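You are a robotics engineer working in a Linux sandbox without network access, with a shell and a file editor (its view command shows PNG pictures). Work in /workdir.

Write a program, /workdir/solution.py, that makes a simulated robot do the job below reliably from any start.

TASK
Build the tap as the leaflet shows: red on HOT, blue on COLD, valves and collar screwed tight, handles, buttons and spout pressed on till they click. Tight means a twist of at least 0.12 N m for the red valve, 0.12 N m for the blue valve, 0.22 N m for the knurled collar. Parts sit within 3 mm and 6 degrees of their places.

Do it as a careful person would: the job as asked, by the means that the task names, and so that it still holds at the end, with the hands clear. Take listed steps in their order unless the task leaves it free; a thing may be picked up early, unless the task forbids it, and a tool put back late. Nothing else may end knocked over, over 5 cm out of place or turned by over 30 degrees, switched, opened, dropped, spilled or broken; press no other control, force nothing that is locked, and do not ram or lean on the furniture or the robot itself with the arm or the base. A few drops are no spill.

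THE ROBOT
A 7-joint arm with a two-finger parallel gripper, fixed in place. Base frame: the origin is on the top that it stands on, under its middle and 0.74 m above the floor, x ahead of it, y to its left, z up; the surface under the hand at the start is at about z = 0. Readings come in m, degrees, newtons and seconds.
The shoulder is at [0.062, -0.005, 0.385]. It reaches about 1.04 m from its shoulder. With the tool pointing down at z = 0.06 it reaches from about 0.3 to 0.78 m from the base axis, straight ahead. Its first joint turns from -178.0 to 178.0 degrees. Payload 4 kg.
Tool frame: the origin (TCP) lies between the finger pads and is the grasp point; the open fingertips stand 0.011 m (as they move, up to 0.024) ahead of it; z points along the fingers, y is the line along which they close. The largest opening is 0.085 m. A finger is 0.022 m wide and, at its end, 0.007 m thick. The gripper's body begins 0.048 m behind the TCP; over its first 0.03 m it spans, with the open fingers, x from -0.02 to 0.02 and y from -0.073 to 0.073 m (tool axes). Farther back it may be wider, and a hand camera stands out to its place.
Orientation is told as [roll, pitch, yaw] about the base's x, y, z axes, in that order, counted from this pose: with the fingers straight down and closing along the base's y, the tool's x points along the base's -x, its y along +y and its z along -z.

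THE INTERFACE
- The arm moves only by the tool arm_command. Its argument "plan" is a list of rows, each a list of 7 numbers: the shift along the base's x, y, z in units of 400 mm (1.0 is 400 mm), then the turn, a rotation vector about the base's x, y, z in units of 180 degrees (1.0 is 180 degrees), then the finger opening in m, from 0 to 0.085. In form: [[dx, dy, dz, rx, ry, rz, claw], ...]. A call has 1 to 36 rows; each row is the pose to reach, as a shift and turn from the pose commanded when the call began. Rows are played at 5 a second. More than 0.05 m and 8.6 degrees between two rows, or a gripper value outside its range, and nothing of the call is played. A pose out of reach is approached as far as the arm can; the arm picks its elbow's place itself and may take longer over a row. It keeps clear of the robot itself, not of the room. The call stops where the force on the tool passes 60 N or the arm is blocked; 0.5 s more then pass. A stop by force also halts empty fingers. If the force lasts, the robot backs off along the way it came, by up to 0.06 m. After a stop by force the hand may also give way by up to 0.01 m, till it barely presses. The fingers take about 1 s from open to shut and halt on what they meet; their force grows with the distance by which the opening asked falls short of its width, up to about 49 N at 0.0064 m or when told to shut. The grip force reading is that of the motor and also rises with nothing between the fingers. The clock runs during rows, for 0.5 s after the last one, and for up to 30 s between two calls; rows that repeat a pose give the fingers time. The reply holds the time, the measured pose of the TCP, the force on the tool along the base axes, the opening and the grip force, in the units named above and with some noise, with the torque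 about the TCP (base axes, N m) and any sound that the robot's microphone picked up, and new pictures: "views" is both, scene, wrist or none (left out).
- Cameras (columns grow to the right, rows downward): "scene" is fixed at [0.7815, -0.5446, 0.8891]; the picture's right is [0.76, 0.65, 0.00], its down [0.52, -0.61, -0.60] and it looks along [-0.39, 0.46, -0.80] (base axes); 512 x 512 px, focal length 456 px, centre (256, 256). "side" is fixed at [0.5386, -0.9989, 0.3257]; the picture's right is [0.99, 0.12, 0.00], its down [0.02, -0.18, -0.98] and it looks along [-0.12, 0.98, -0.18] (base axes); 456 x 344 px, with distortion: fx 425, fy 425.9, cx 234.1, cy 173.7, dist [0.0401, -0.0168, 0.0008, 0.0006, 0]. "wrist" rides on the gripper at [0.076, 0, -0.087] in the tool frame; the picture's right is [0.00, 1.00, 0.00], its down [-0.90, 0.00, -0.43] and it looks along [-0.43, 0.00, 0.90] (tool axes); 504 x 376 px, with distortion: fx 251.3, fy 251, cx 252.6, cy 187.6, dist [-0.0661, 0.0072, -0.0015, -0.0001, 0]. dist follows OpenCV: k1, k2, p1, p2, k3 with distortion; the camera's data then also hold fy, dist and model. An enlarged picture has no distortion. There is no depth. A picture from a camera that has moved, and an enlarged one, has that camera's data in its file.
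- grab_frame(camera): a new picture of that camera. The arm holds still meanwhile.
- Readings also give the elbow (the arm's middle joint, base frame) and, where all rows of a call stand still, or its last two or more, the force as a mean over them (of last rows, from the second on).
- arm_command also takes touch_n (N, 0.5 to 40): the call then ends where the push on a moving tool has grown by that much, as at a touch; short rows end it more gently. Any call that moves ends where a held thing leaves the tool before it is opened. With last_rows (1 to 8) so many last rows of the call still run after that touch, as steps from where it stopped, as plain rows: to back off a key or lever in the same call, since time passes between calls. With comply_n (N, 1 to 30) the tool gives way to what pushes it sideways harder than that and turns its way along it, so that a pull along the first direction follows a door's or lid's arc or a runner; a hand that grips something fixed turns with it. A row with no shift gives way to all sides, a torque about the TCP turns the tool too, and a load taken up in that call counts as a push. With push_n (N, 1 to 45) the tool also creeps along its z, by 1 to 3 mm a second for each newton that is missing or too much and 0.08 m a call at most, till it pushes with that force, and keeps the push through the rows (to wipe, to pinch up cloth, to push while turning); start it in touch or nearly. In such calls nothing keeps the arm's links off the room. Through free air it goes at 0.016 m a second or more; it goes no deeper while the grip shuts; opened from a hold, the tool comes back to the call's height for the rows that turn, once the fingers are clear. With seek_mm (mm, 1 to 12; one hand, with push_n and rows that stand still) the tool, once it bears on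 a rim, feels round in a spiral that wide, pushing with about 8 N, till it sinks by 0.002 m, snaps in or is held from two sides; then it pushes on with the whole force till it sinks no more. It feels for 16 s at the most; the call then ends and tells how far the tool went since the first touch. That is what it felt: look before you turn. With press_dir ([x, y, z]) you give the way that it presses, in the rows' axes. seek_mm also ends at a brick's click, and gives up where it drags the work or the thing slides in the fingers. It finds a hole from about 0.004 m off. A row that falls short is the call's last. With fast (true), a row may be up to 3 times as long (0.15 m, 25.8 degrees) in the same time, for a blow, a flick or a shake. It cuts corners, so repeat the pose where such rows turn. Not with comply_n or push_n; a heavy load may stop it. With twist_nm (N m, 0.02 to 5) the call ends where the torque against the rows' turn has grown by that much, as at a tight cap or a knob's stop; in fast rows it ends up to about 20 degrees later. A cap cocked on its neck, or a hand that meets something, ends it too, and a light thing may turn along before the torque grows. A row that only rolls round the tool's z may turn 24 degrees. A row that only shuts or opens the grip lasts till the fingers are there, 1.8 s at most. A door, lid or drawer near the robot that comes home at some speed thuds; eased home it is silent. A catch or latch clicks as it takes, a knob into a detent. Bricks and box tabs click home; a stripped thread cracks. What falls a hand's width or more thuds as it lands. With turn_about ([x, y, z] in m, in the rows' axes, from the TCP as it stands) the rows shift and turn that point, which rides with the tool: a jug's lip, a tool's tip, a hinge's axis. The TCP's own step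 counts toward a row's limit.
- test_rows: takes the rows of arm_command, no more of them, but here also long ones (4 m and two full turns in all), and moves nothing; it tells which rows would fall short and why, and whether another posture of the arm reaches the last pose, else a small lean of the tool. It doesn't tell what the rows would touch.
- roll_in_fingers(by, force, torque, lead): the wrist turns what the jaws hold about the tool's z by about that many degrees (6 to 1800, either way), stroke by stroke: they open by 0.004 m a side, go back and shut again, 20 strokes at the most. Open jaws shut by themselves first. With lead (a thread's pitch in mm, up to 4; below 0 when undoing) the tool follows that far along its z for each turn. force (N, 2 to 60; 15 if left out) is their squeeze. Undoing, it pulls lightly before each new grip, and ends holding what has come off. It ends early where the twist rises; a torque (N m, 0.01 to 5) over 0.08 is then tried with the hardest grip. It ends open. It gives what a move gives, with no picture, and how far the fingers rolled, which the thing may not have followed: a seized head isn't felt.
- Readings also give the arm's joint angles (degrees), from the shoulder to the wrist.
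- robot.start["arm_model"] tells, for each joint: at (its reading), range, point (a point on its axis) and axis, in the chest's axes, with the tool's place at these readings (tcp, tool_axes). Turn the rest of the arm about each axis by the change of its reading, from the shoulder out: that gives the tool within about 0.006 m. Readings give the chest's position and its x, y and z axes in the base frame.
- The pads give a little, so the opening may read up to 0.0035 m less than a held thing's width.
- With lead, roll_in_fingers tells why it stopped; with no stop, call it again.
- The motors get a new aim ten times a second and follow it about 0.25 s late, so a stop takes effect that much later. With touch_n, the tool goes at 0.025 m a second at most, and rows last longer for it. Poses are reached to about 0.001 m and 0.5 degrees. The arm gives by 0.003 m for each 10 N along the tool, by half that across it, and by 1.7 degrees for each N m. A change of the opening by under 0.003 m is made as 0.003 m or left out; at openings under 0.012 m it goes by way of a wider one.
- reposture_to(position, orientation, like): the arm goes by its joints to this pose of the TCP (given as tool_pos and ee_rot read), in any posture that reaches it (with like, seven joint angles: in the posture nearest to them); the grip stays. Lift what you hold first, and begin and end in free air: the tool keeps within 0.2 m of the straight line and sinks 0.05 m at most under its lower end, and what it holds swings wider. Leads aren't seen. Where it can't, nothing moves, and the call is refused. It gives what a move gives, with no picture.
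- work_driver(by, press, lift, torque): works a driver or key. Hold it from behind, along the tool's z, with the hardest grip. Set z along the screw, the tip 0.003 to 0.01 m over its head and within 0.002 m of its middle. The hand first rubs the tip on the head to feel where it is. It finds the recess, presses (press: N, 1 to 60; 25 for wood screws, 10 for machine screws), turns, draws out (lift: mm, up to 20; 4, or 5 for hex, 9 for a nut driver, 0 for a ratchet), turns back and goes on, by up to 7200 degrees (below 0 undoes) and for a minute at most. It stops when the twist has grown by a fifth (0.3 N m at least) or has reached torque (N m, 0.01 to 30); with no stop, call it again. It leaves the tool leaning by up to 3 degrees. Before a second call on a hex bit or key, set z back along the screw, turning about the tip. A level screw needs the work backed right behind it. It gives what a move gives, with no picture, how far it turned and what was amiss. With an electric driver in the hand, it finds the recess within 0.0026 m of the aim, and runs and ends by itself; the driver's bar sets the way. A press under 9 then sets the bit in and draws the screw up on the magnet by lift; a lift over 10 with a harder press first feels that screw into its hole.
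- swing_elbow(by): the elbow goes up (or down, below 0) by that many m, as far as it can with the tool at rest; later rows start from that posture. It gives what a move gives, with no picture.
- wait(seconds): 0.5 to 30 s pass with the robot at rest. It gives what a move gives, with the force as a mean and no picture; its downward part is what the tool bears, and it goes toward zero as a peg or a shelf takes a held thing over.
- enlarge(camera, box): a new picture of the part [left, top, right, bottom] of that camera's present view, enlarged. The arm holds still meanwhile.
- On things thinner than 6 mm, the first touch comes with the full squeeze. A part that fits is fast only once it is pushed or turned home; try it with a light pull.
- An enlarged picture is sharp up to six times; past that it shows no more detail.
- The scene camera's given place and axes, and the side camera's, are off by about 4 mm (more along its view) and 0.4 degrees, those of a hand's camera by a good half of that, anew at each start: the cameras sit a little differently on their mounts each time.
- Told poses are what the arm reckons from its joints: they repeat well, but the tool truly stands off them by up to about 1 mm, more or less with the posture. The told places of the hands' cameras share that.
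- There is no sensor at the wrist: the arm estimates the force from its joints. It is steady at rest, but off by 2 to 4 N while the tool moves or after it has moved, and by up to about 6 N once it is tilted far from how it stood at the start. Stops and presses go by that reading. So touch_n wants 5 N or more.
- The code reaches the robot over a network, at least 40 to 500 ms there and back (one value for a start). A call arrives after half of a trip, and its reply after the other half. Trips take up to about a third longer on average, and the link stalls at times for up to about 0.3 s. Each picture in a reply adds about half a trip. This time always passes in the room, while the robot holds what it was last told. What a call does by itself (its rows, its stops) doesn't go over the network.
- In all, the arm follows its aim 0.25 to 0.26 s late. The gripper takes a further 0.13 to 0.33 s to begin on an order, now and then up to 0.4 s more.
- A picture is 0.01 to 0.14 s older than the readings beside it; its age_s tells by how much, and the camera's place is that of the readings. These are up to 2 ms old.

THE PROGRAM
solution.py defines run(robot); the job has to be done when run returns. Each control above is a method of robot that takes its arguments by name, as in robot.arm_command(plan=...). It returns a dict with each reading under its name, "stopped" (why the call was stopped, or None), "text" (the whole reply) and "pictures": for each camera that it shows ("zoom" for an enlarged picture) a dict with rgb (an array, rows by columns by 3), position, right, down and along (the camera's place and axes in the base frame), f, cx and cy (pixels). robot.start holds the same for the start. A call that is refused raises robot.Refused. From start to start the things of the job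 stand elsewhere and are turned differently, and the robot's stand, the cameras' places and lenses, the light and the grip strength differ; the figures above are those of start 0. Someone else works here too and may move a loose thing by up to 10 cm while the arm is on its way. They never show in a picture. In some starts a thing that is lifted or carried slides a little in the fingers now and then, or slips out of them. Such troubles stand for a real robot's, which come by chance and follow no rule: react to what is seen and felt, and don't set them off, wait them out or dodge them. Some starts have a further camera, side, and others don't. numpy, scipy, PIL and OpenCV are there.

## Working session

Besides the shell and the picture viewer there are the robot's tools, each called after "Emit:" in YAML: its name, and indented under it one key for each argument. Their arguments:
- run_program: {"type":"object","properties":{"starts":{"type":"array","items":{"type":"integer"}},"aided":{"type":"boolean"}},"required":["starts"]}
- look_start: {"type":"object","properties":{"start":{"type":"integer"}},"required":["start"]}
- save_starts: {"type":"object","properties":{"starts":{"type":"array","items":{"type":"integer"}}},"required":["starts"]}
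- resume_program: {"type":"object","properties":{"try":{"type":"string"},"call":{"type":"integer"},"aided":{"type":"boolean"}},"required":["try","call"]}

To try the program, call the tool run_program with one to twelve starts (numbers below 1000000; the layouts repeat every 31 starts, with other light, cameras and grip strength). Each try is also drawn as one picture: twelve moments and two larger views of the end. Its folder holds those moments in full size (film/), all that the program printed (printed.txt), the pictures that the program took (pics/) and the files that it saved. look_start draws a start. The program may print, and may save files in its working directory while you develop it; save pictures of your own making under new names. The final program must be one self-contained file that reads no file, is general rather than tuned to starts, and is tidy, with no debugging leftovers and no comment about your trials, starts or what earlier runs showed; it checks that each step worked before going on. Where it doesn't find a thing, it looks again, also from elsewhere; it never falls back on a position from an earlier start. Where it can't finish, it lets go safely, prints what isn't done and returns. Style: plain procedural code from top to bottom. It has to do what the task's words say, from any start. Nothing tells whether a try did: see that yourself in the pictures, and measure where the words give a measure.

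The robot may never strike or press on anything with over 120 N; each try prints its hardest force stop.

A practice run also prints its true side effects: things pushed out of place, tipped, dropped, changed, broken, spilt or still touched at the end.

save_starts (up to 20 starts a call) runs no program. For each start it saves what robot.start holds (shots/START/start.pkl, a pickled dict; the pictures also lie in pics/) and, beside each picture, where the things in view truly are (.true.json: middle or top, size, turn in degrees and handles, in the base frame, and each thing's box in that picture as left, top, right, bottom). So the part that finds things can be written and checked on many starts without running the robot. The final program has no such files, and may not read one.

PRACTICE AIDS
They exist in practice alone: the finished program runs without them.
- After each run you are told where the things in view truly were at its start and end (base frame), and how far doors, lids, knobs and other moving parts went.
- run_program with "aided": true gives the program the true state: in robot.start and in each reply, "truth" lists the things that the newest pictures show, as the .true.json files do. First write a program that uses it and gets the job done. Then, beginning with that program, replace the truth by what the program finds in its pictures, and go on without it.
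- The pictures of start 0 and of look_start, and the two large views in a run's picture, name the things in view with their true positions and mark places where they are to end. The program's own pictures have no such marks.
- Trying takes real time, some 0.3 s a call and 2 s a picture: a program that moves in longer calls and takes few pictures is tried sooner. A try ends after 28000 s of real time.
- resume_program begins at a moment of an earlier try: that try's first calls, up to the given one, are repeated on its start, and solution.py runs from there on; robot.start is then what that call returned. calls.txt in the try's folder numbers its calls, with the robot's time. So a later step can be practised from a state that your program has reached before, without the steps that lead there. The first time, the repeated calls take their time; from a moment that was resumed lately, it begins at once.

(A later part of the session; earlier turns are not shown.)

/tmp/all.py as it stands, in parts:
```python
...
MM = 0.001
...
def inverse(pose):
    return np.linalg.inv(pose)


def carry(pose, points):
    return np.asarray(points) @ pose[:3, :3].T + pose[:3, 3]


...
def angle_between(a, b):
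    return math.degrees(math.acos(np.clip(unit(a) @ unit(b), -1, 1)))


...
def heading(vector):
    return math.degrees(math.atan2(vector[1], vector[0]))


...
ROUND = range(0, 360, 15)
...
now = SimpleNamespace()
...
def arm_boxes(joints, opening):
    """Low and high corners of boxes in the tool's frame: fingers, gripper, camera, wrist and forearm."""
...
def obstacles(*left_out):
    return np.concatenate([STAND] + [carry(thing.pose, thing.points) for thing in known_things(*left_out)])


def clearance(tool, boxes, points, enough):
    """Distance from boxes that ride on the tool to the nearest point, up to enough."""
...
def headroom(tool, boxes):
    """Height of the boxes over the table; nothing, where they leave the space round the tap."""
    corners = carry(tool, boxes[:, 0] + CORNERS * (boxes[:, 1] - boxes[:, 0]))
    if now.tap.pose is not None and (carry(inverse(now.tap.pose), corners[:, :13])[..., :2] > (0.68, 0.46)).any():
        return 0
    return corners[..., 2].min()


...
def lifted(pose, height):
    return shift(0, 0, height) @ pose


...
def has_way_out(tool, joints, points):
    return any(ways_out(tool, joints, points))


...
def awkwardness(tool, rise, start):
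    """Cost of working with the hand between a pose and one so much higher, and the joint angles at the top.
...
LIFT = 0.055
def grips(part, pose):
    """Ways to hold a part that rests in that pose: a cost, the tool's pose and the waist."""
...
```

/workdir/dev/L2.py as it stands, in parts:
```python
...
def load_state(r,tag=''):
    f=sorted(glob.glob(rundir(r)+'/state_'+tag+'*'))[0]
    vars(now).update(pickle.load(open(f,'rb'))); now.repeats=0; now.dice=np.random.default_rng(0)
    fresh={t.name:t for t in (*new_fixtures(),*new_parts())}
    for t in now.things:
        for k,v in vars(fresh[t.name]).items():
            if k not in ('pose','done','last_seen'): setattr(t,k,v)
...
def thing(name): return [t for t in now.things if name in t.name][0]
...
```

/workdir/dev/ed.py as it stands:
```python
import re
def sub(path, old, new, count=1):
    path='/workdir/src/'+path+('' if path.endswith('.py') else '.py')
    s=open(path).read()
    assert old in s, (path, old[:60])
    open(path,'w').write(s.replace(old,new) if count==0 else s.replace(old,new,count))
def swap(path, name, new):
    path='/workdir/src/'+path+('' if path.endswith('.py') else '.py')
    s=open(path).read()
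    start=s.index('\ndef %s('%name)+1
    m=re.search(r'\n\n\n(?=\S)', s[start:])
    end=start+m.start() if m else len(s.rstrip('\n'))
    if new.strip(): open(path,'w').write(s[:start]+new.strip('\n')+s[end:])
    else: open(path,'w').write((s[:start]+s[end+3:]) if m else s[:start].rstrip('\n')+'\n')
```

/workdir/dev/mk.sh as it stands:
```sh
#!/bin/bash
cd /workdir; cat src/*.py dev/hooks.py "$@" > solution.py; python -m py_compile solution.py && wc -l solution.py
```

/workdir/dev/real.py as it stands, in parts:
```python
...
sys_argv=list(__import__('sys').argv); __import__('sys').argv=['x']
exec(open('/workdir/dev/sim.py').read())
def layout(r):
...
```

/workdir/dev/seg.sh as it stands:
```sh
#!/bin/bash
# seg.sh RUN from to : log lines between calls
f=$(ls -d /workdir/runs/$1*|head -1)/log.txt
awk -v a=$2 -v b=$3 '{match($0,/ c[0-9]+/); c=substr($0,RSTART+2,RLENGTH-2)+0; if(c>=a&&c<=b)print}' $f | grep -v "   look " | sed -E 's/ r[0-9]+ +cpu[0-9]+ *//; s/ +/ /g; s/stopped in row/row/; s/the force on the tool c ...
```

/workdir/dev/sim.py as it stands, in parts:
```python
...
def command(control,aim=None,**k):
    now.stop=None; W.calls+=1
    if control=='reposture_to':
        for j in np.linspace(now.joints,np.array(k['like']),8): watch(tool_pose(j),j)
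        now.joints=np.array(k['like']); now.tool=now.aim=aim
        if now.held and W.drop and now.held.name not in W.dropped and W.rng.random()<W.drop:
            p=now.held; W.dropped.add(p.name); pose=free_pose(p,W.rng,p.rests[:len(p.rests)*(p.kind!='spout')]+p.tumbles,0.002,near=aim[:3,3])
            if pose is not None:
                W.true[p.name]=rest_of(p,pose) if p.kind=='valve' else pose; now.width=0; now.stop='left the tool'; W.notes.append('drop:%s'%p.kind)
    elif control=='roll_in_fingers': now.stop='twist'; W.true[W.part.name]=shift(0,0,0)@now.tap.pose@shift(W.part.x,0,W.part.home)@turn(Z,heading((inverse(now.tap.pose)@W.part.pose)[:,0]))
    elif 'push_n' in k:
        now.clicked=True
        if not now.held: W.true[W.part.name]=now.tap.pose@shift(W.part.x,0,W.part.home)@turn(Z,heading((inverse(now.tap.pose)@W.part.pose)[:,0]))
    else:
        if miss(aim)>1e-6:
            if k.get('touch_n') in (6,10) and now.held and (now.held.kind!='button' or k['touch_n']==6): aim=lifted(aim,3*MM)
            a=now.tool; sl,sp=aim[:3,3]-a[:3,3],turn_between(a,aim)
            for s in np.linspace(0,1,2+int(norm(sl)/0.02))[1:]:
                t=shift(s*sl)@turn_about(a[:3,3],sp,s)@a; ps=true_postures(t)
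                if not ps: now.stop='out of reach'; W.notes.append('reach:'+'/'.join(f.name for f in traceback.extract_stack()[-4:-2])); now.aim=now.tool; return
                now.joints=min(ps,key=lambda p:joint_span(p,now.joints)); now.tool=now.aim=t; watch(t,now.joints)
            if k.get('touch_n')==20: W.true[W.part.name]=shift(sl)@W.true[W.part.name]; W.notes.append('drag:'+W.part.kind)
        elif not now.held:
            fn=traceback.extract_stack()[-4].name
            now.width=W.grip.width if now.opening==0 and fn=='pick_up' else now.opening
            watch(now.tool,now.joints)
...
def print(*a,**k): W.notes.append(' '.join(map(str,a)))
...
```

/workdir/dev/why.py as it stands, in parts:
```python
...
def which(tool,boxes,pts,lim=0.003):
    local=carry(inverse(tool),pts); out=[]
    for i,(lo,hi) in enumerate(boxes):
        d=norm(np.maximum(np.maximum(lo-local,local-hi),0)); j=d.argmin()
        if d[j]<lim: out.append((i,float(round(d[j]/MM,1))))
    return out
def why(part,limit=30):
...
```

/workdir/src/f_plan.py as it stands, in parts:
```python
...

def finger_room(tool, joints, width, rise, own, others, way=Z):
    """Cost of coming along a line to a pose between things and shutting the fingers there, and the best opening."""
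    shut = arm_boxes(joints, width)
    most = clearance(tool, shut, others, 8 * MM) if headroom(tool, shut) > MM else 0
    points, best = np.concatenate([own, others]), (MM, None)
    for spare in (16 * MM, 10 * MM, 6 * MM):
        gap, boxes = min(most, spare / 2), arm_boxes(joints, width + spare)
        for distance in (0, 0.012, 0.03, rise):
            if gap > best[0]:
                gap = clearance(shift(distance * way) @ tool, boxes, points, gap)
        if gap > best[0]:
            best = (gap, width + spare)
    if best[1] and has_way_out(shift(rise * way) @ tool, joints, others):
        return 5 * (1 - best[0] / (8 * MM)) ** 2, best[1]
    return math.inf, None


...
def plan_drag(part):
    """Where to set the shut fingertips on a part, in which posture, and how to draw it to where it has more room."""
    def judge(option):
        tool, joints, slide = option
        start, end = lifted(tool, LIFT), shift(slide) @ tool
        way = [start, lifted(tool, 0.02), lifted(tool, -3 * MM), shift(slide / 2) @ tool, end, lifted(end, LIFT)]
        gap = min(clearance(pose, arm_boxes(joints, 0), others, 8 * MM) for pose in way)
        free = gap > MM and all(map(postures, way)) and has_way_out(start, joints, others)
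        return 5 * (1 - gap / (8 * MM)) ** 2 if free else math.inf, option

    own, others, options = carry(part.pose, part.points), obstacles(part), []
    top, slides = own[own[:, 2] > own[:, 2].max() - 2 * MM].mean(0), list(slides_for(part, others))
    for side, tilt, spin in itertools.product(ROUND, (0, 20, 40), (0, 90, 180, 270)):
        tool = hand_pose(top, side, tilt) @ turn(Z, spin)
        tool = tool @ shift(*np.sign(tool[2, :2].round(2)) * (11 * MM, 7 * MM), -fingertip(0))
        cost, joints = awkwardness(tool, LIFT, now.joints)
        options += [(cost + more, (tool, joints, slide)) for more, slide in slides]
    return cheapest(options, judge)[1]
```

```bash
cd /workdir; python - <<'EOF'
exec(open('/workdir/dev/ed.py').read())
sub('f_plan','itertools.product(ROUND, (0, 20, 40), (0, 90, 180, 270))','itertools.product(ROUND, (0, 20, 40, 55), (0, 90, 180, 270))')
sub('f_plan','''        gap = min(clearance(pose, arm_boxes(joints, 0), others, 8 * MM) for pose in way)
        free = gap > MM and all(map(postures, way)) and has_way_out(start, joints, others)
        return 5 * (1 - gap / (8 * MM)) ** 2 if free else math.inf, option
''','''        boxes = arm_boxes(joints, 0)
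        if headroom(tool, boxes) < 8 * MM or not all(map(postures, way)):
            return math.inf, None
        gap = min(clearance(pose, boxes, others, 8 * MM) for pose in way)
        return tightness(gap) if gap > MM and has_way_out(start, joints, others) else math.inf, option
''')
sub('f_plan','''        return 5 * (1 - best[0] / (8 * MM)) ** 2, best[1]''','''        return tightness(best[0]), best[1]''')
sub('f_plan','''def finger_room(''','''def tightness(gap):
    return 5 * (1 - gap / (8 * MM)) ** 2


def finger_room(''')
EOF
export OMP_NUM_THREADS=1 OPENBLAS_NUM_THREADS=1; timeout 300 python dev/sim.py again 204_4; sleep 400; cut -c1-500 /tmp/h0.txt /tmp/h1.txt | grep -v "^20[0-5]\|^24[0-6]"
```

```text
204_4 red handle on HOT ok 11s {'drag:handle': 1} 
206 ok   60s 282c {'detour:valve': 1} 
207 ok   45s 278c {'detour:valve': 1} 
208 ok   36s 260c {} 
209 FAIL 67s 303c {'red valve on HOT: there is no room to grip it': 9, 'FAILED 209_0 red valve on HOT r=0.99': 1, 'drag:valve': 1, 'detour:valve': 1} 
210 ok   64s 274c {'drag:shroud': 1} HITS {'install/fetch/pick_up/drag_clear/move': 4}
211 ok   68s 307c {'detour:valve': 2} 
212 ok   116s 331c {'detour:valve': 2, 'drag:shroud': 1, 'drag:liner': 1} HITS {'install/fetch/pick_up/drag_clear/move': 3}
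213 ok   59s 301c {'detour:valve': 2} 
247 ok   64s 261c {} 
248 ok   44s 274c {'detour:valve': 1} 
249 ok   38s 258c {} 
250 FAIL 163s 283c {'liner: there is no room to grip it': 9, 'slow:liner:131': 1, 'FAILED 250_8 liner r=0.86': 1} 
251 ok   58s 297c {'detour:valve': 2} 
252 ok   51s 279c {'drag:shroud': 1} 
253 ok   38s 266c {} 
254 ok   45s 272c {'drag:button': 1} HITS {'install/fetch/pick_up/drag_clear/move': 1}
```

```bash
cd /workdir; export OMP_NUM_THREADS=1 OPENBLAS_NUM_THREADS=1; timeout 300 python dev/sim.py again 209_0;  python dev/why.py 250_8 | cut -c1-170 | head -16
```

```text
209_0 red valve on HOT ok 9s {'drag:valve': 1} HITS {'install/fetch/pick_up/drag_clear/move': 1}
== liner (-299.3 112.6 0.0 | yaw 33.2 tilt 0.0) [ 0.684 -0.525  0.016]
   near leaflet 71
   near holder 42
   near spout 67
  x0.0 w32 30/0.5 awk 2.1 head 22.5 [(8, 1.1), (9, 0.0)] own [] (inf, None)
  x1.4 w32 30/0.5 awk 2.1 head 24.5 [(8, 1.6), (9, 0.0)] own [] (inf, None)
  x1.0 w32 30/0.5 awk 2.1 head 22.5 [(9, 0.0)] own [] (inf, None)
  x1.0 w32 30/0.5 awk 2.1 head 22.5 [(8, 0.0), (9, 0.0)] own [] (inf, None)
  x0.0 w32 45/0.7 awk 2.9 head 22.5 [(8, 0.0), (9, 0.0)] own [] (inf, None)
  x1.4 w32 45/0.7 awk 2.9 head 24.5 [(8, 0.0), (9, 0.0)] own [] (inf, None)
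  x1.0 w32 45/0.7 awk 2.9 head 22.5 [(8, 0.0), (9, 0.0)] own [] (inf, None)
  x1.0 w32 45/0.7 awk 2.9 head 22.5 [(8, 0.0), (9, 0.0)] own [] (inf, None)
  x0.0 w32 60/0.9 awk 4.1 head 22.5 [(8, 0.0), (9, 0.0), (10, 0.0), (11, 0.0), (12, 0.0)] own [] (inf, None)
  x1.4 w32 60/0.9 awk 4.1 head 24.5 [(8, 0.0), (9, 0.0), (10, 0.0), (11, 0.0), (12, 0.0)] own [] (inf, None)
  x1.0 w32 60/0.9 awk 4.1 head 22.5 [(8, 0.0), (9, 0.0), (10, 0.0), (11, 0.0), (12, 0.0)] own [] (inf, None)
  x1.0 w32 60/0.9 awk 4.1 head 22.5 [(6, 1.3), (7, 2.3), (8, 0.0), (9, 0.0), (10, 0.0), (11, 0.0), (12, 0.0)] own [] (inf, None)
```

```bash
cd /workdir; cut -c1-400 /tmp/h0.txt /tmp/h1.txt | grep -v "^20[0-9]\|^24[0-9]\|^21[0-3]\|^25[0-4]"; pkill -f dev/sim.py; python - <<'EOF'
s=open('/workdir/dev/sim.py').read()
s=s.replace("            a=now.tool; sl,sp","            if k.get('touch_n')==6 and not now.held: aim=lifted(aim,8.5*MM)\n            a=now.tool; sl,sp")
open('/workdir/dev/sim.py','w').write(s)
EOF
export OMP_NUM_THREADS=1 OPENBLAS_NUM_THREADS=1; (nohup nice python dev/sim.py 300 400 0.25 > /tmp/d0.txt 2>&1 &); dev/mk.sh
```

```text
214 ok   66s 283c {'detour:valve': 1} 
1899 solution.py
```

Emit:
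run_program:
  starts: [10,11,12,13]
  aided: true

```text
start 10: the program ran to its end; ended at 572 s after 192 calls; force stops 0; side effects: none; picture: runs/033_start10/film.png
truly, at the start (base frame, m): valve shroud middle [0.201, -0.229, 0.01], turned -110.0 degrees; valve shroud middle [0.563, -0.458, 0.01], turned -59.0 degrees; white spout liner middle [0.629, -0.242, 0.016], turned -103.0 degrees; red valve middle [0.774, -0.255, 0.012], turned -94.0 degrees; red cross handle middle [0.71, -0.073, 0.011], turned 41.0 degrees; red index button middle [0.852, -0.136, 0.008], turned -54.0 degrees; blue valve middle [0.695, -0.205, 0.012], turned -121.0 degrees; blue cross handle middle [0.541, -0.087, 0.011], turned -74.0 degrees; blue index button middle [0.337, 0.077, 0.008], turned -81.0 degrees; knurled collar middle [0.402, -0.02, 0.012], turned 98.0 degrees; swan neck spout middle [0.738, -0.465, 0.081], turned 135.0 degrees
truly, at the end (base frame, m): valve shroud middle [0.202, -0.23, 0.01], turned -110.0 degrees; valve shroud middle [0.623, -0.354, 0.08], turned -68.0 degrees; white spout liner middle [0.629, -0.242, 0.016], turned -103.0 degrees; red valve middle [0.622, -0.354, 0.078], turned -30.0 degrees; red cross handle middle [0.71, -0.073, 0.011], turned 41.0 degrees; red index button middle [0.852, -0.136, 0.008], turned -54.0 degrees; blue valve middle [0.495, -0.226, 0.078], turned 31.0 degrees; blue cross handle middle [0.541, -0.087, 0.011], turned -74.0 degrees; blue index button middle [0.337, 0.077, 0.008], turned -81.0 degrees; knurled collar middle [0.402, -0.02, 0.012], turned 98.0 degrees; swan neck spout middle [0.738, -0.465, 0.081], turned 135.0 degrees; leaflet middle [0.346, -0.461, 0.133], turned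 131.0 degrees
shroud on COLD: stopped in row 2: the arm was blocked (upper arm on something outside); the commanded pose is now the measured one
shroud on COLD: stopped in row 1: the arm was blocked (upper arm on something outside); the commanded pose is now the measured one
shroud on COLD: there is no clear way for the arm
shroud on COLD: there is no clear way for the arm
shroud on COLD: there is no clear way for the arm
shroud on COLD: there is no clear way for the arm
shroud on COLD: there is no clear way for the arm
shroud on COLD: there is no clear way for the arm
shroud on COLD: there is no clear way for the arm
shroud on COLD: there is no clear way for the arm
shroud on COLD: there is no clear way for the arm
Not done: shroud on COLD, red handle on HOT, blue handle on COLD, red button on HOT, blue button on COLD, liner, collar, spout
real 500

start 11: the program ran to its end; ended at 1000 s after 431 calls; force stops 0; side effects: none; picture: runs/033_start11/film.png
truly, at the start (base frame, m): valve shroud middle [0.543, 0.353, 0.01], turned -100.0 degrees; valve shroud middle [0.442, 0.245, 0.01], turned 32.0 degrees; white spout liner middle [0.327, -0.116, 0.016], turned -67.0 degrees; red valve middle [0.262, 0.069, 0.012], turned -176.0 degrees; red cross handle middle [0.693, 0.313, 0.011], turned 153.0 degrees; red index button middle [0.715, 0.174, 0.008], turned -55.0 degrees; blue valve middle [0.659, 0.077, 0.012], turned 35.0 degrees; blue cross handle middle [0.89, 0.431, 0.011], turned 20.0 degrees; blue index button middle [0.56, 0.083, 0.008], turned -107.0 degrees; knurled collar middle [0.859, 0.229, 0.012], turned 13.0 degrees; swan neck spout middle [0.349, 0.005, 0.081], turned 45.0 degrees
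truly, at the end (base frame, m): valve shroud middle [0.46, 0.12, 0.08], turned -107.0 degrees; valve shroud middle [0.588, 0.248, 0.08], turned 25.0 degrees; white spout liner middle [0.523, 0.184, 0.076], turned -65.0 degrees; red valve middle [0.46, 0.12, 0.078], turned -134.0 degrees; red cross handle middle [0.46, 0.12, 0.104], turned 135.0 degrees; red index button middle [0.46, 0.12, 0.118], turned 43.0 degrees; blue valve middle [0.587, 0.248, 0.078], turned 16.0 degrees; blue cross handle middle [0.587, 0.248, 0.104], turned 45.0 degrees; blue index button middle [0.587, 0.248, 0.118], turned 42.0 degrees; knurled collar middle [0.523, 0.184, 0.083], turned -29.0 degrees; swan neck spout middle [0.558, 0.148, 0.131], turned 45.0 degrees; leaflet middle [0.291, 0.368, 0.133], turned 54.0 degrees
liner: it is not home
The tap is built.
real 909

start 12: the program ran to its end; ended at 891 s after 392 calls; force stops 0; side effects: none; picture: runs/033_start12/film.png
truly, at the start (base frame, m): valve shroud middle [0.595, 0.32, 0.01], turned -88.0 degrees; valve shroud middle [0.808, -0.028, 0.01], turned 50.0 degrees; white spout liner middle [0.542, 0.142, 0.016], turned -149.0 degrees; red valve middle [0.408, 0.163, 0.012], turned 43.0 degrees; red cross handle middle [0.756, 0.109, 0.011], turned 4.0 degrees; red index button middle [0.407, -0.043, 0.008], turned 101.0 degrees; blue valve middle [0.415, 0.336, 0.012], turned 103.0 degrees; blue cross handle middle [0.679, 0.312, 0.011], turned 37.0 degrees; blue index button middle [0.862, 0.156, 0.008], turned 32.0 degrees; knurled collar middle [0.653, 0.013, 0.012], turned -176.0 degrees; swan neck spout middle [0.35, 0.207, 0.081], turned 0.0 degrees
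truly, at the end (base frame, m): valve shroud middle [0.511, 0.21, 0.08], turned -70.0 degrees; valve shroud middle [0.691, 0.21, 0.08], turned 74.0 degrees; white spout liner middle [0.6, 0.21, 0.075], turned -140.0 degrees; red valve middle [0.51, 0.21, 0.078], turned 150.0 degrees; red cross handle middle [0.51, 0.21, 0.104], turned 0.0 degrees; red index button middle [0.51, 0.21, 0.118], turned -177.0 degrees; blue valve middle [0.69, 0.21, 0.078], turned 45.0 degrees; blue cross handle middle [0.69, 0.21, 0.104], turned 0.0 degrees; blue index button middle [0.69, 0.21, 0.118], turned -3.0 degrees; knurled collar middle [0.6, 0.21, 0.083], turned -147.0 degrees; swan neck spout middle [0.6, 0.16, 0.131], turned 0.0 degrees; leaflet middle [0.677, 0.482, 0.133], turned -3.0 degrees
spout: it does not sit right
The tap is built.
real 782

start 13: the program ran to its end; ended at 1704 s after 652 calls; force stops 0; side effects: none; picture: runs/033_start13/film.png
truly, at the start (base frame, m): valve shroud middle [0.627, -0.128, 0.01], turned -35.0 degrees; valve shroud middle [0.582, -0.422, 0.01], turned -42.0 degrees; white spout liner middle [0.581, 0.074, 0.016], turned 176.0 degrees; red valve middle [0.61, -0.213, 0.012], turned 145.0 degrees; red cross handle middle [0.358, 0.002, 0.011], turned -78.0 degrees; red index button middle [0.662, -0.298, 0.008], turned -170.0 degrees; blue valve middle [0.761, -0.249, 0.012], turned -170.0 degrees; blue cross handle middle [0.258, -0.271, 0.011], turned 44.0 degrees; blue index button middle [0.277, -0.116, 0.008], turned 83.0 degrees; knurled collar middle [0.444, -0.147, 0.012], turned -15.0 degrees; swan neck spout middle [0.738, -0.464, 0.081], turned 135.0 degrees
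truly, at the end (base frame, m): valve shroud middle [0.622, -0.354, 0.08], turned -70.0 degrees; valve shroud middle [0.495, -0.227, 0.08], turned -20.0 degrees; white spout liner middle [0.559, -0.29, 0.076], turned 106.0 degrees; red valve middle [0.622, -0.354, 0.078], turned 105.0 degrees; red cross handle middle [0.622, -0.354, 0.104], turned -45.0 degrees; red index button middle [0.622, -0.354, 0.118], turned -47.0 degrees; blue valve middle [0.495, -0.226, 0.078], turned 106.0 degrees; blue cross handle middle [0.495, -0.226, 0.104], turned 45.0 degrees; blue index button middle [0.495, -0.226, 0.118], turned 134.0 degrees; knurled collar middle [0.559, -0.29, 0.083], turned -52.0 degrees; swan neck spout middle [0.594, -0.255, 0.131], turned 134.0 degrees; leaflet middle [0.404, -0.527, 0.133], turned 147.0 degrees
blue valve on COLD: the fingers did not close on it
blue valve on COLD: it is not where it was
spout: it does not go on
spout: it does not go on
spout: it does not go on
spout: it does not go on
spout: it does not go on
spout: it is not on its column
spout: the hand does not get to its place
spout: the hand does not get to its place
spout: the hand does not get to its place
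spout: it does not go on
spout: it cannot be made out between the fingers
spout: it cannot be made out between the fingers
The tap is built.
real 1550
```

```bash
cd /workdir; dev/seg.sh 033_start10 174 192 230; cut -c1-420 /tmp/d0.txt | grep -v " ok .*{[^:]*\(:[a-z]*': [0-9]*, '[a-z]*\)*} $" | head -0
```

```text
[ 532 c174] . repos 0 (285.1 236.5 265.6 | yaw 117.2 tilt 18.9) w52.4 F [-1.1 -0.5 0.9] J [-72 20 2 115 -12 62 -26] 
[ 534 c175] . repos 0 (412.3 219.5 250.1 | yaw 65.3 tilt 30.0) w52.4 F [-2.4 0.2 1.4] J [-111 12 4 141 -27 53 -24] 
[ 536 c176] . arm_c 5 (302.5 219.9 83.7 | yaw 65.3 tilt 30.1) w52.4 F [-1.9 2.1 1.6] J [-105 50 -16 136 -60 17 -5] 
[ 536 c176] TRUE valve shroud [297. 207.7 10.6] yaw -245 tilt 0
[ 536 c176] TRUE valve shroud [-90.9 -0.3 80.5] yaw -203 tilt 0
[ 536 c177] fit #83 c177 edges 0.87 moved [ 1.8 0.6 -1.2] [ 0.1 -0.6 0.3]
[ 536 c177] like wrist shroud on COLD 0.87 (296.3 208.0 -0.5 | yaw -123.4 tilt 0.1)
[ 536 c177] plan shroud on COLD tool (299.4 212.8 27.5 | yaw 56.6 tilt 30.0) camup -0.50 width 0.037 open 0.053 J [-93. 49. 0. 141. -93. 29. 20.] 
[ 540 c178] . arm_c 2 (300.1 217.2 83.0 | yaw 62.4 tilt 29.8) w52.4 F [-1.5 1.4 0.8] J [-106 51 -17 137 -70 15 2] >> the upper arm leant on something, up to 39 N | hardest press of base, trunk or arm so far: 35 N | stops so far: 1
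[ 540 c178] PRINT shroud on COLD: row 2: the arm was blocked (upper arm on something outside); the commanded pose is now the measured one
[ 540 c178] plan shroud on COLD tool (299.4 212.8 27.5 | yaw 56.6 tilt 30.0) camup -0.50 width 0.037 open 0.053 J [-93. 49. 0. 141. -93. 29. 20.] 
[ 543 c179] . arm_c 1 (297.7 213.7 83.6 | yaw 61.7 tilt 29.4) w52.4 F [-1.9 2.3 0.6] J [-105 50 -18 138 -78 14 9] >> the upper arm leant on something, up to 76 N | hardest press of base, trunk or arm so far: 76 N | stops so far: 2
[ 543 c179] PRINT shroud on COLD: row 1: the arm was blocked (upper arm on something outside); the commanded pose is now the measured one
[ 543 c179] plan shroud on COLD tool (299.4 212.8 27.5 | yaw 56.6 tilt 30.0) camup -0.50 width 0.037 open 0.053 J [-93. 49. 0. 141. -93. 29. 20.] 
[ 545 c180] . arm_c 4 (297.7 213.1 223.7 | yaw 61.7 tilt 29.2) w52.4 F [-2.2 1.2 0.3] J [-88 20 4 136 -44 44 -33] >> hardest press of base, trunk or arm so far: 76 N | stops so far: 2
[ 545 c180] route 3
[ 548 c181] . repos 0 (420.4 253.1 173.1 | yaw 109.7 tilt 19.8) w52.4 F [-0.5 0.7 1.5] J [-94 25 2 138 -12 36 -9] >> hardest press of base, trunk or arm so far: 76 N | stops so far: 2
[ 551 c182] . repos 0 (357.8 222.1 140.0 | yaw 85.8 tilt 28.1) w52.4 F [-1.1 2. -0.1] J [-97 36 2 139 -46 32 3] >> hardest press of base, trunk or arm so far: 76 N | stops so far: 2
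[ 553 c183] . repos 0 (325.8 239.2 93.9 | yaw 56.7 tilt 30.2) w52.4 F [-2.4 0.9 0.6] J [-100 47 2 140 -78 30 14] >> hardest press of base, trunk or arm so far: 76 N | stops so far: 2
[ 554 c184] . arm_c 1 (300.0 212.5 82.7 | yaw 56.8 tilt 30.1) w52.4 F [-2.5 0.6 1.5] J [-96 49 -2 141 -92 27 20] >> hardest press of base, trunk or arm so far: 76 N | stops so far: 2
[ 554 c184] TRUE valve shroud [297. 207.7 10.6] yaw -245 tilt 0
[ 554 c184] TRUE valve shroud [-90.9 -0.3 80.5] yaw -203 tilt 0
[ 554 c185] fit #84 c185 edges 0.86 moved [0.3 0.6 0.1] [-0.2 -0.2 0.3]
[ 554 c185] like wrist shroud on COLD 0.86 (295.8 207.9 -0.4 | yaw -123.1 tilt 0.3)
[ 556 c186] . arm_c 1 (298.8 212.8 56.8 | yaw 56.8 tilt 30.2) w52.4 F [-1.1 1. 1.1] J [ -94 55 -1 140 -100 28 29] >> hardest press of base, trunk or arm so far: 76 N | stops so far: 2
[ 558 c187] . arm_c 6 (299.2 213.2 27.6 | yaw 56.8 tilt 30.1) w52.4 F [-2. 0.8 1.1] J [ -92 60 2 138 -106 32 37] {'touch_n': 12} >> hardest press of base, trunk or arm so far: 76 N | stops so far: 2
[ 559 c188] . arm_c 1 (299.3 213.2 27.5 | yaw 56.8 tilt 30.1) w36.7 F [-2.2 1.1 1.1] J [ -92 60 2 138 -106 32 37] >> hardest press of base, trunk or arm so far: 76 N | stops so far: 2
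[ 561 c189] . arm_c 3 (298.7 213.5 82.4 | yaw 56.8 tilt 30.1) w36.7 F [-2.1 0.7 -0.5] J [-96 49 -3 141 -92 26 20] >> hardest press of base, trunk or arm so far: 76 N | stops so far: 2
[ 561 c189] route None
[ 561 c189] PRINT shroud on COLD: there is no clear way for the arm
[ 561 c189] route None
[ 561 c189] PRINT shroud on COLD: there is no clear way for the arm
[ 561 c189] route None
[ 561 c189] PRINT shroud on COLD: there is no clear way for the arm
[ 561 c189] route None
[ 561 c189] PRINT shroud on COLD: there is no clear way for the arm
[ 561 c189] route None
[ 561 c189] PRINT shroud on COLD: there is no clear way for the arm
[ 561 c189] route None
[ 561 c189] PRINT shroud on COLD: there is no clear way for the arm
[ 561 c189] route None
[ 561 c189] PRINT shroud on COLD: there is no clear way for the arm
[ 561 c189] route None
[ 561 c189] PRINT shroud on COLD: there is no clear way for the arm
[ 561 c189] route None
[ 561 c189] PRINT shroud on COLD: there is no clear way for the arm
[ 561 c189] === end shroud on COLD False
[ 561 c189] route None
[ 568 c190] . arm_c 9 (298.6 212.6 27.5 | yaw 56.8 tilt 30.2) w36.7 F [-3.3 0.8 0.8] J [ -93 60 1 138 -107 31 38] {'touch_n': 6} >> hardest press of base, trunk or arm so far: 76 N | stops so far: 2 | row 7: TOUCH
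[ 568 c190] LETGO shroud on COLD (295.2 207.2 -0.4 | yaw -123.1 tilt 0.4)
[ 570 c191] . arm_c 1 (298.7 212.7 27.5 | yaw 56.8 tilt 30.2) w52.9 F [-3.5 0.8 0.5] J [ -93 60 1 138 -107 31 38] >> hardest press of base, trunk or arm so far: 76 N | stops so far: 2
[ 571 c192] . arm_c 3 (299.3 213.3 82.6 | yaw 56.8 tilt 30.1) w52.9 F [-3.2 0.9 0.6] J [-96 49 -4 141 -92 26 21] >> hardest press of base, trunk or arm so far: 76 N | stops so far: 2
[ 571 c192] PRINT Not done: shroud on COLD, red handle on HOT, blue handle on COLD, red button on HOT, blue button on COLD, liner, collar, spout
[ 571 c192] PRINT real 500
```

View /workdir/runs/033_start10/film.png

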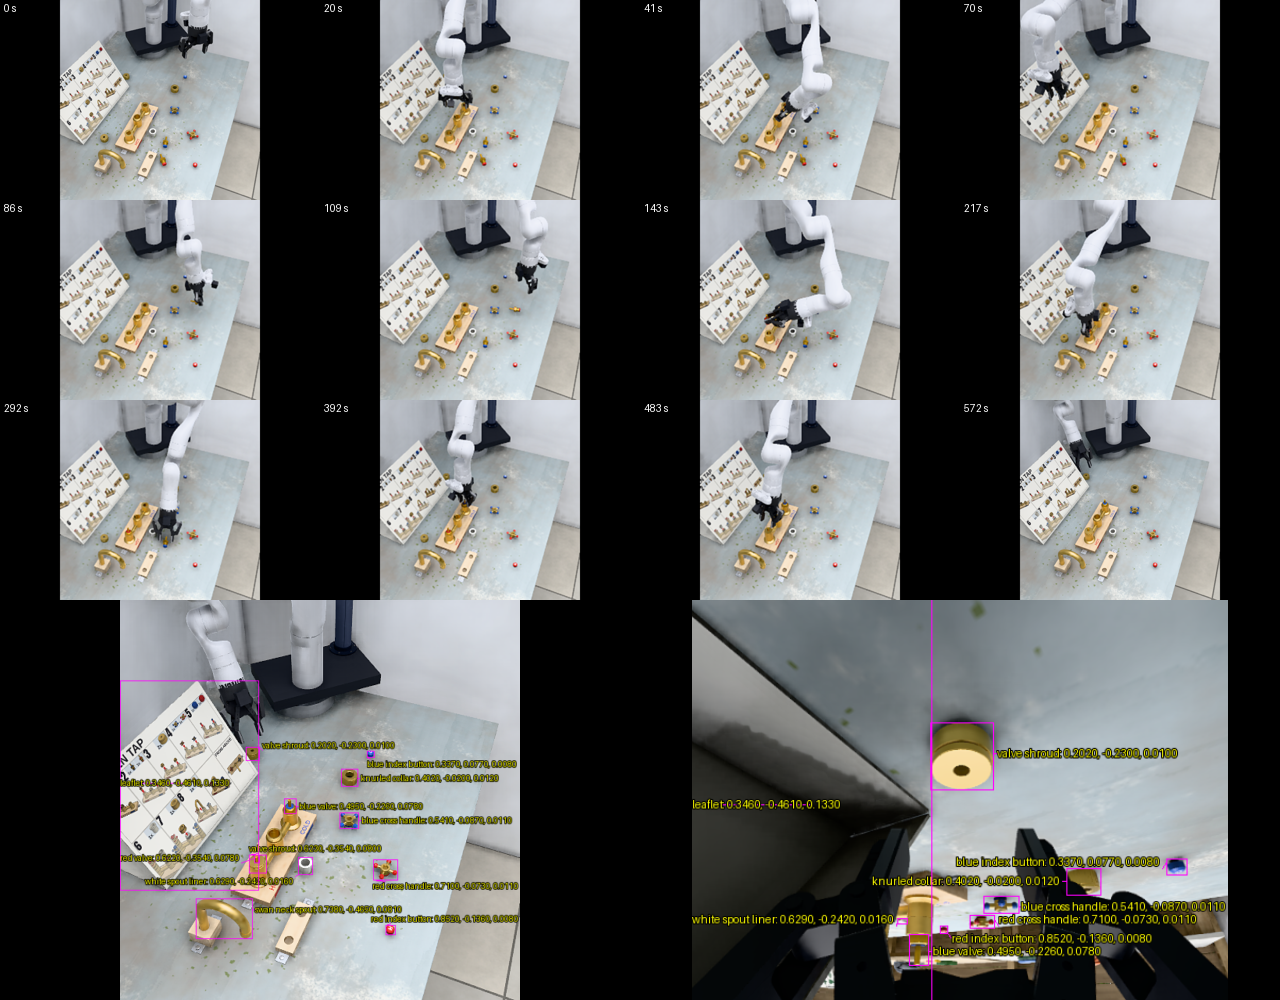

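```bash
cd /workdir; cat > dev/p10.py <<'EOF'
import sys; a=sys.argv[1:]; sys.argv=['x']
exec(open('/workdir/dev/why.py').read())
load_state(a[0],a[1]); part=thing(a[2]); others=obstacles(part); own=carry(part.pose,part.points); I=inverse(now.tap.pose)
print(P(now.leaflet.pose),P(part.pose))
for extra,tool,place in grips(part,part.pose):
    if extra>place.cost: continue
    c,j=awkwardness(tool,LIFT,now.joints)
    if j is None: continue
    back=-(I@tool)[:3,2]
    if not -150<heading(back)<-10: continue
    print('w%.0f tilt %.0f/%.1f from %4.0f awk %.1f head %.1f'%(place.width/MM,angle_between(tool[:3,2],-Z),tool[2,0],heading(back),c,headroom(tool,arm_boxes(j,place.width))/MM),np.round(j),which(tool,arm_boxes(j,place.width+.006),others),which(lifted(tool,LIFT),arm_boxes(j,place.width+.006),others),finger_room(tool,j,place.width,LIFT,own,others))
EOF
OMP_NUM_THREADS=1 python dev/p10.py 033_start10 03 "shroud on COLD" | cut -c1-220
```

```text
(35.0 275.3 -1.7 | yaw -4.1 tilt 0.1) (298.4 211.5 0.7 | yaw -129.6 tilt 0.5)
w37 tilt 0/0.0 from -130 awk 15.0 head 3.0 [-59.  41.   0. 140. 142.   1.  13.] [(9, 0.0)] [] (inf, None)
w37 tilt 0/0.0 from  -87 awk 2.1 head 3.1 [ -59.   41.    0.  140.  -13.   -1. -147.] [(9, 0.0)] [(9, 2.8)] (inf, None)
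w37 tilt 0/0.0 from  -74 awk 2.0 head 3.1 [ -59.   41.    0.  140.   -7.   -1. -138.] [(9, 0.0)] [] (inf, None)
w37 tilt 0/0.0 from  -70 awk 1.9 head 3.2 [ -59.   41.    0.  140.   -2.   -1. -128.] [(9, 0.0)] [(8, 0.0)] (inf, None)
w37 tilt 15/0.3 from -144 awk 1.9 head 3.2 [ -48.   43.    0.  129. -154.  -22.   13.] [(8, 0.0), (9, 0.0)] [(6, 0.0), (7, 0.0), (8, 0.0)] (inf, None)
w37 tilt 30/0.5 from -145 awk 2.2 head 3.2 [ -41.   50.    0.  117. -157.  -42.   10.] [(8, 0.0), (9, 0.0)] [(6, 0.0), (7, 0.0), (8, 0.0)] (inf, None)
w37 tilt 45/0.7 from -145 awk 3.2 head 3.2 [ -36.   59.    0.  105. -158.  -60.    9.] [(6, 2.5), (8, 0.0), (9, 0.0)] [(6, 0.0), (7, 0.0), (8, 0.0)] (inf, None)
w37 tilt 60/0.9 from -145 awk 4.6 head 3.2 [ -34.   70.    0.   92. -158.  -77.    8.] [(8, 0.0), (9, 0.0)] [(6, 0.0), (7, 0.0), (8, 0.0)] (inf, None)
w37 tilt 15/0.3 from -130 awk 2.2 head 3.1 [ -45.   43.    0.  132. -142.  -19.   13.] [(7, 2.8), (8, 0.0)] [(6, 0.0), (7, 0.0), (8, 0.0)] (inf, None)
w37 tilt 30/0.5 from -130 awk 2.1 head 3.1 [ -36.   49.    0.  122. -147.  -37.   10.] [(6, 0.8), (7, 0.0), (8, 0.0)] [(6, 0.0), (7, 0.0), (8, 0.0)] (inf, None)
w37 tilt 45/0.7 from -130 awk 3.1 head 3.1 [ -30.   58.    0.  111. -150.  -55.    8.] [(6, 0.0), (7, 0.0), (8, 0.0)] [(6, 0.0), (7, 0.0)] (inf, None)
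w37 tilt 60/0.9 from -130 awk 4.5 head 3.1 [ -26.   68.    0.   99. -151.  -71.    7.] [(6, 0.0), (7, 0.0), (8, 0.0)] [(6, 0.0), (7, 0.0)] (inf, None)
w37 tilt 15/0.3 from -115 awk 2.4 head 3.1 [ -43.   42.    0.  135. -124.  -16.    8.] [(6, 0.0), (7, 0.0), (8, 0.0)] [(6, 0.0), (7, 0.0), (8, 0.5)] (inf, None)
w37 tilt 30/0.5 from -115 awk 2.0 head 3.1 [ -31.   48.    0.  128. -134.  -33.    6.] [(6, 0.0), (7, 0.0), (8, 0.0)] [(6, 0.0)] (inf, None)
w37 tilt 45/0.7 from -115 awk 3.0 head 3.1 [ -23.   57.    0.  118. -139.  -49.    5.] [(6, 0.0), (7, 0.0), (8, 0.0)] [(6, 0.6)] (inf, None)
w37 tilt 60/0.9 from -115 awk 4.5 head 3.1 [ -19.   67.    0.  107. -143.  -64.    4.] [(6, 0.0), (7, 0.0), (8, 0.1)] [(6, 1.9)] (inf, None)
w37 tilt 15/0.3 from -101 awk 2.2 head 3.0 [-41.  42.   0. 139. -99. -15.  -4.] [(6, 0.0), (7, 0.0), (8, 0.0)] [(6, 1.9)] (inf, None)
w37 tilt 30/0.5 from -100 awk 2.0 head 3.0 [ -27.   48.    0.  134. -114.  -29.   -3.] [(6, 0.0), (7, 0.0), (8, 0.3)] [] (inf, None)
w37 tilt 45/0.7 from -100 awk 2.9 head 3.0 [ -17.   57.    0.  126. -125.  -43.   -3.] [(6, 0.0), (7, 2.4)] [] (inf, None)
w37 tilt 60/0.9 from -100 awk 4.4 head 3.0 [ -11.   67.    0.  116. -132.  -58.   -2.] [(6, 0.0)] [] (inf, None)
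w37 tilt 30/0.5 from  -85 awk 1.8 head 3.0 [-24.  49.   0. 141. -88. -29. -19.] [(6, 3.0)] [] (2.5680438228413767, 0.043)
w37 tilt 45/0.7 from  -85 awk 2.8 head 3.0 [ -11.   58.    0.  135. -106.  -40.  -17.] [] [] (1.953125, 0.043)
w37 tilt 60/0.9 from  -85 awk 4.3 head 3.0 [  -3.   69.    0.  126. -119.  -52.  -14.] [] [] (1.90417210637764, 0.047)
w37 tilt 60/0.9 from  -70 awk 4.2 head 3.0 [   5.   72.    0.  135. -101.  -50.  -32.] [] [] (1.5777218104420236e-29, 0.053)
w37 tilt 0/0.0 from -145 awk 3.1 head 3.0 [-59.  41.   0. 140. -48.  -0.   8.] [(9, 2.7), (10, 0.0), (11, 0.0)] [(10, 0.0)] (inf, None)
w37 tilt 0/-0.0 from -130 awk 2.6 head 3.0 [-59.  41.   0. 140. -38.  -1.  13.] [(10, 0.0), (11, 0.0)] [(10, 0.0)] (inf, None)
w37 tilt 0/0.0 from -116 awk 2.2 head 3.0 [-59.  41.   0. 140. -28.  -1.  18.] [(10, 0.0), (11, 0.0)] [(10, 0.0), (11, 0.6)] (inf, None)
w37 tilt 0/0.0 from -101 awk 2.0 head 3.0 [-59.  41.   0. 140. -20.  -1.  24.] [(10, 0.0), (11, 0.0)] [] (inf, None)
w37 tilt 0/0.0 from  -87 awk 1.8 head 3.1 [-59.  41.   0. 140. -13.  -1.  33.] [(10, 1.0), (11, 0.6)] [] (inf, None)
w37 tilt 0/0.0 from  -74 awk 1.8 head 3.1 [-59.  41.   0. 140.  -7.  -1.  42.] [(9, 0.0)] [] (inf, None)
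w37 tilt 0/0.0 from  -70 awk 1.8 head 3.2 [-59.  41.   0. 140.  -2.  -1.  52.] [(9, 0.0)] [(8, 0.0)] (inf, None)
w37 tilt 15/-0.3 from -144 awk 1.2 head 3.2 [-48.  43.   0. 129.  26.  22.  13.] [(8, 0.0), (9, 0.0)] [(2, 0.0), (3, 0.0), (8, 0.0)] (inf, None)
w37 tilt 30/-0.5 from -145 awk 1.4 head 3.2 [-41.  50.   0. 117.  23.  42.  10.] [(8, 0.0), (9, 0.0)] [(2, 0.0), (3, 0.0), (8, 0.0)] (inf, None)
w37 tilt 45/-0.7 from -145 awk 2.3 head 3.2 [-36.  59.   0. 105.  22.  60.   9.] [(2, 2.5), (8, 0.0), (9, 0.0)] [(2, 0.0), (3, 0.0), (8, 0.0)] (inf, None)
w37 tilt 15/-0.3 from -130 awk 1.6 head 3.1 [-45.  43.   0. 132.  38.  19.  13.] [(3, 2.8), (8, 0.0)] [(2, 0.0), (3, 0.0), (8, 0.0)] (inf, None)
w37 tilt 30/-0.5 from -130 awk 1.4 head 3.1 [-36.  49.   0. 122.  33.  37.  10.] [(2, 0.8), (3, 0.0), (8, 0.0)] [(2, 0.0), (3, 0.0), (8, 0.0)] (inf, None)
w37 tilt 45/-0.7 from -130 awk 2.3 head 3.1 [-30.  58.   0. 111.  30.  55.   8.] [(2, 0.0), (3, 0.0), (8, 0.0)] [(2, 0.0), (3, 0.0)] (inf, None)
w37 tilt 15/-0.3 from -115 awk 2.0 head 3.1 [-43.  42.   0. 135.  56.  16.   8.] [(2, 0.0), (3, 0.0), (8, 0.0)] [(2, 0.0), (3, 0.0), (8, 0.5)] (inf, None)
w37 tilt 30/-0.5 from -115 awk 1.5 head 3.1 [-31.  48.   0. 128.  46.  33.   6.] [(2, 0.0), (3, 0.0), (8, 0.0)] [(2, 0.0)] (inf, None)
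w37 tilt 45/-0.7 from -115 awk 2.4 head 3.1 [-23.  57.   0. 118.  41.  49.   5.] [(2, 0.0), (3, 0.0), (8, 0.0)] [(2, 0.6)] (inf, None)
w37 tilt 15/-0.3 from -101 awk 2.1 head 3.0 [-41.  42.   0. 139.  81.  15.  -4.] [(2, 0.0), (3, 0.0), (8, 0.0)] [(2, 1.9)] (inf, None)
w37 tilt 30/-0.5 from -100 awk 1.7 head 3.0 [-27.  48.   0. 134.  66.  29.  -3.] [(2, 0.0), (3, 0.0), (8, 0.3)] [] (inf, None)
w37 tilt 45/-0.7 from -100 awk 2.5 head 3.0 [-17.  57.   0. 126.  55.  43.  -3.] [(2, 0.0), (3, 2.4)] [] (inf, None)
w37 tilt 30/-0.5 from  -85 awk 1.8 head 3.0 [-24.  49.   0. 141.  92.  29. -19.] [(2, 3.0)] [] (2.568043822841382, 0.043)
w37 tilt 45/-0.7 from  -85 awk 2.6 head 3.0 [-11.  58.   0. 135.  74.  40. -17.] [] [] (1.953125, 0.043)
w37 tilt 0/-0.0 from -145 awk 13.2 head 3.0 [-59.  41.   0. 140. 132.   0.   8.] [(9, 0.0)] [] (inf, None)
```

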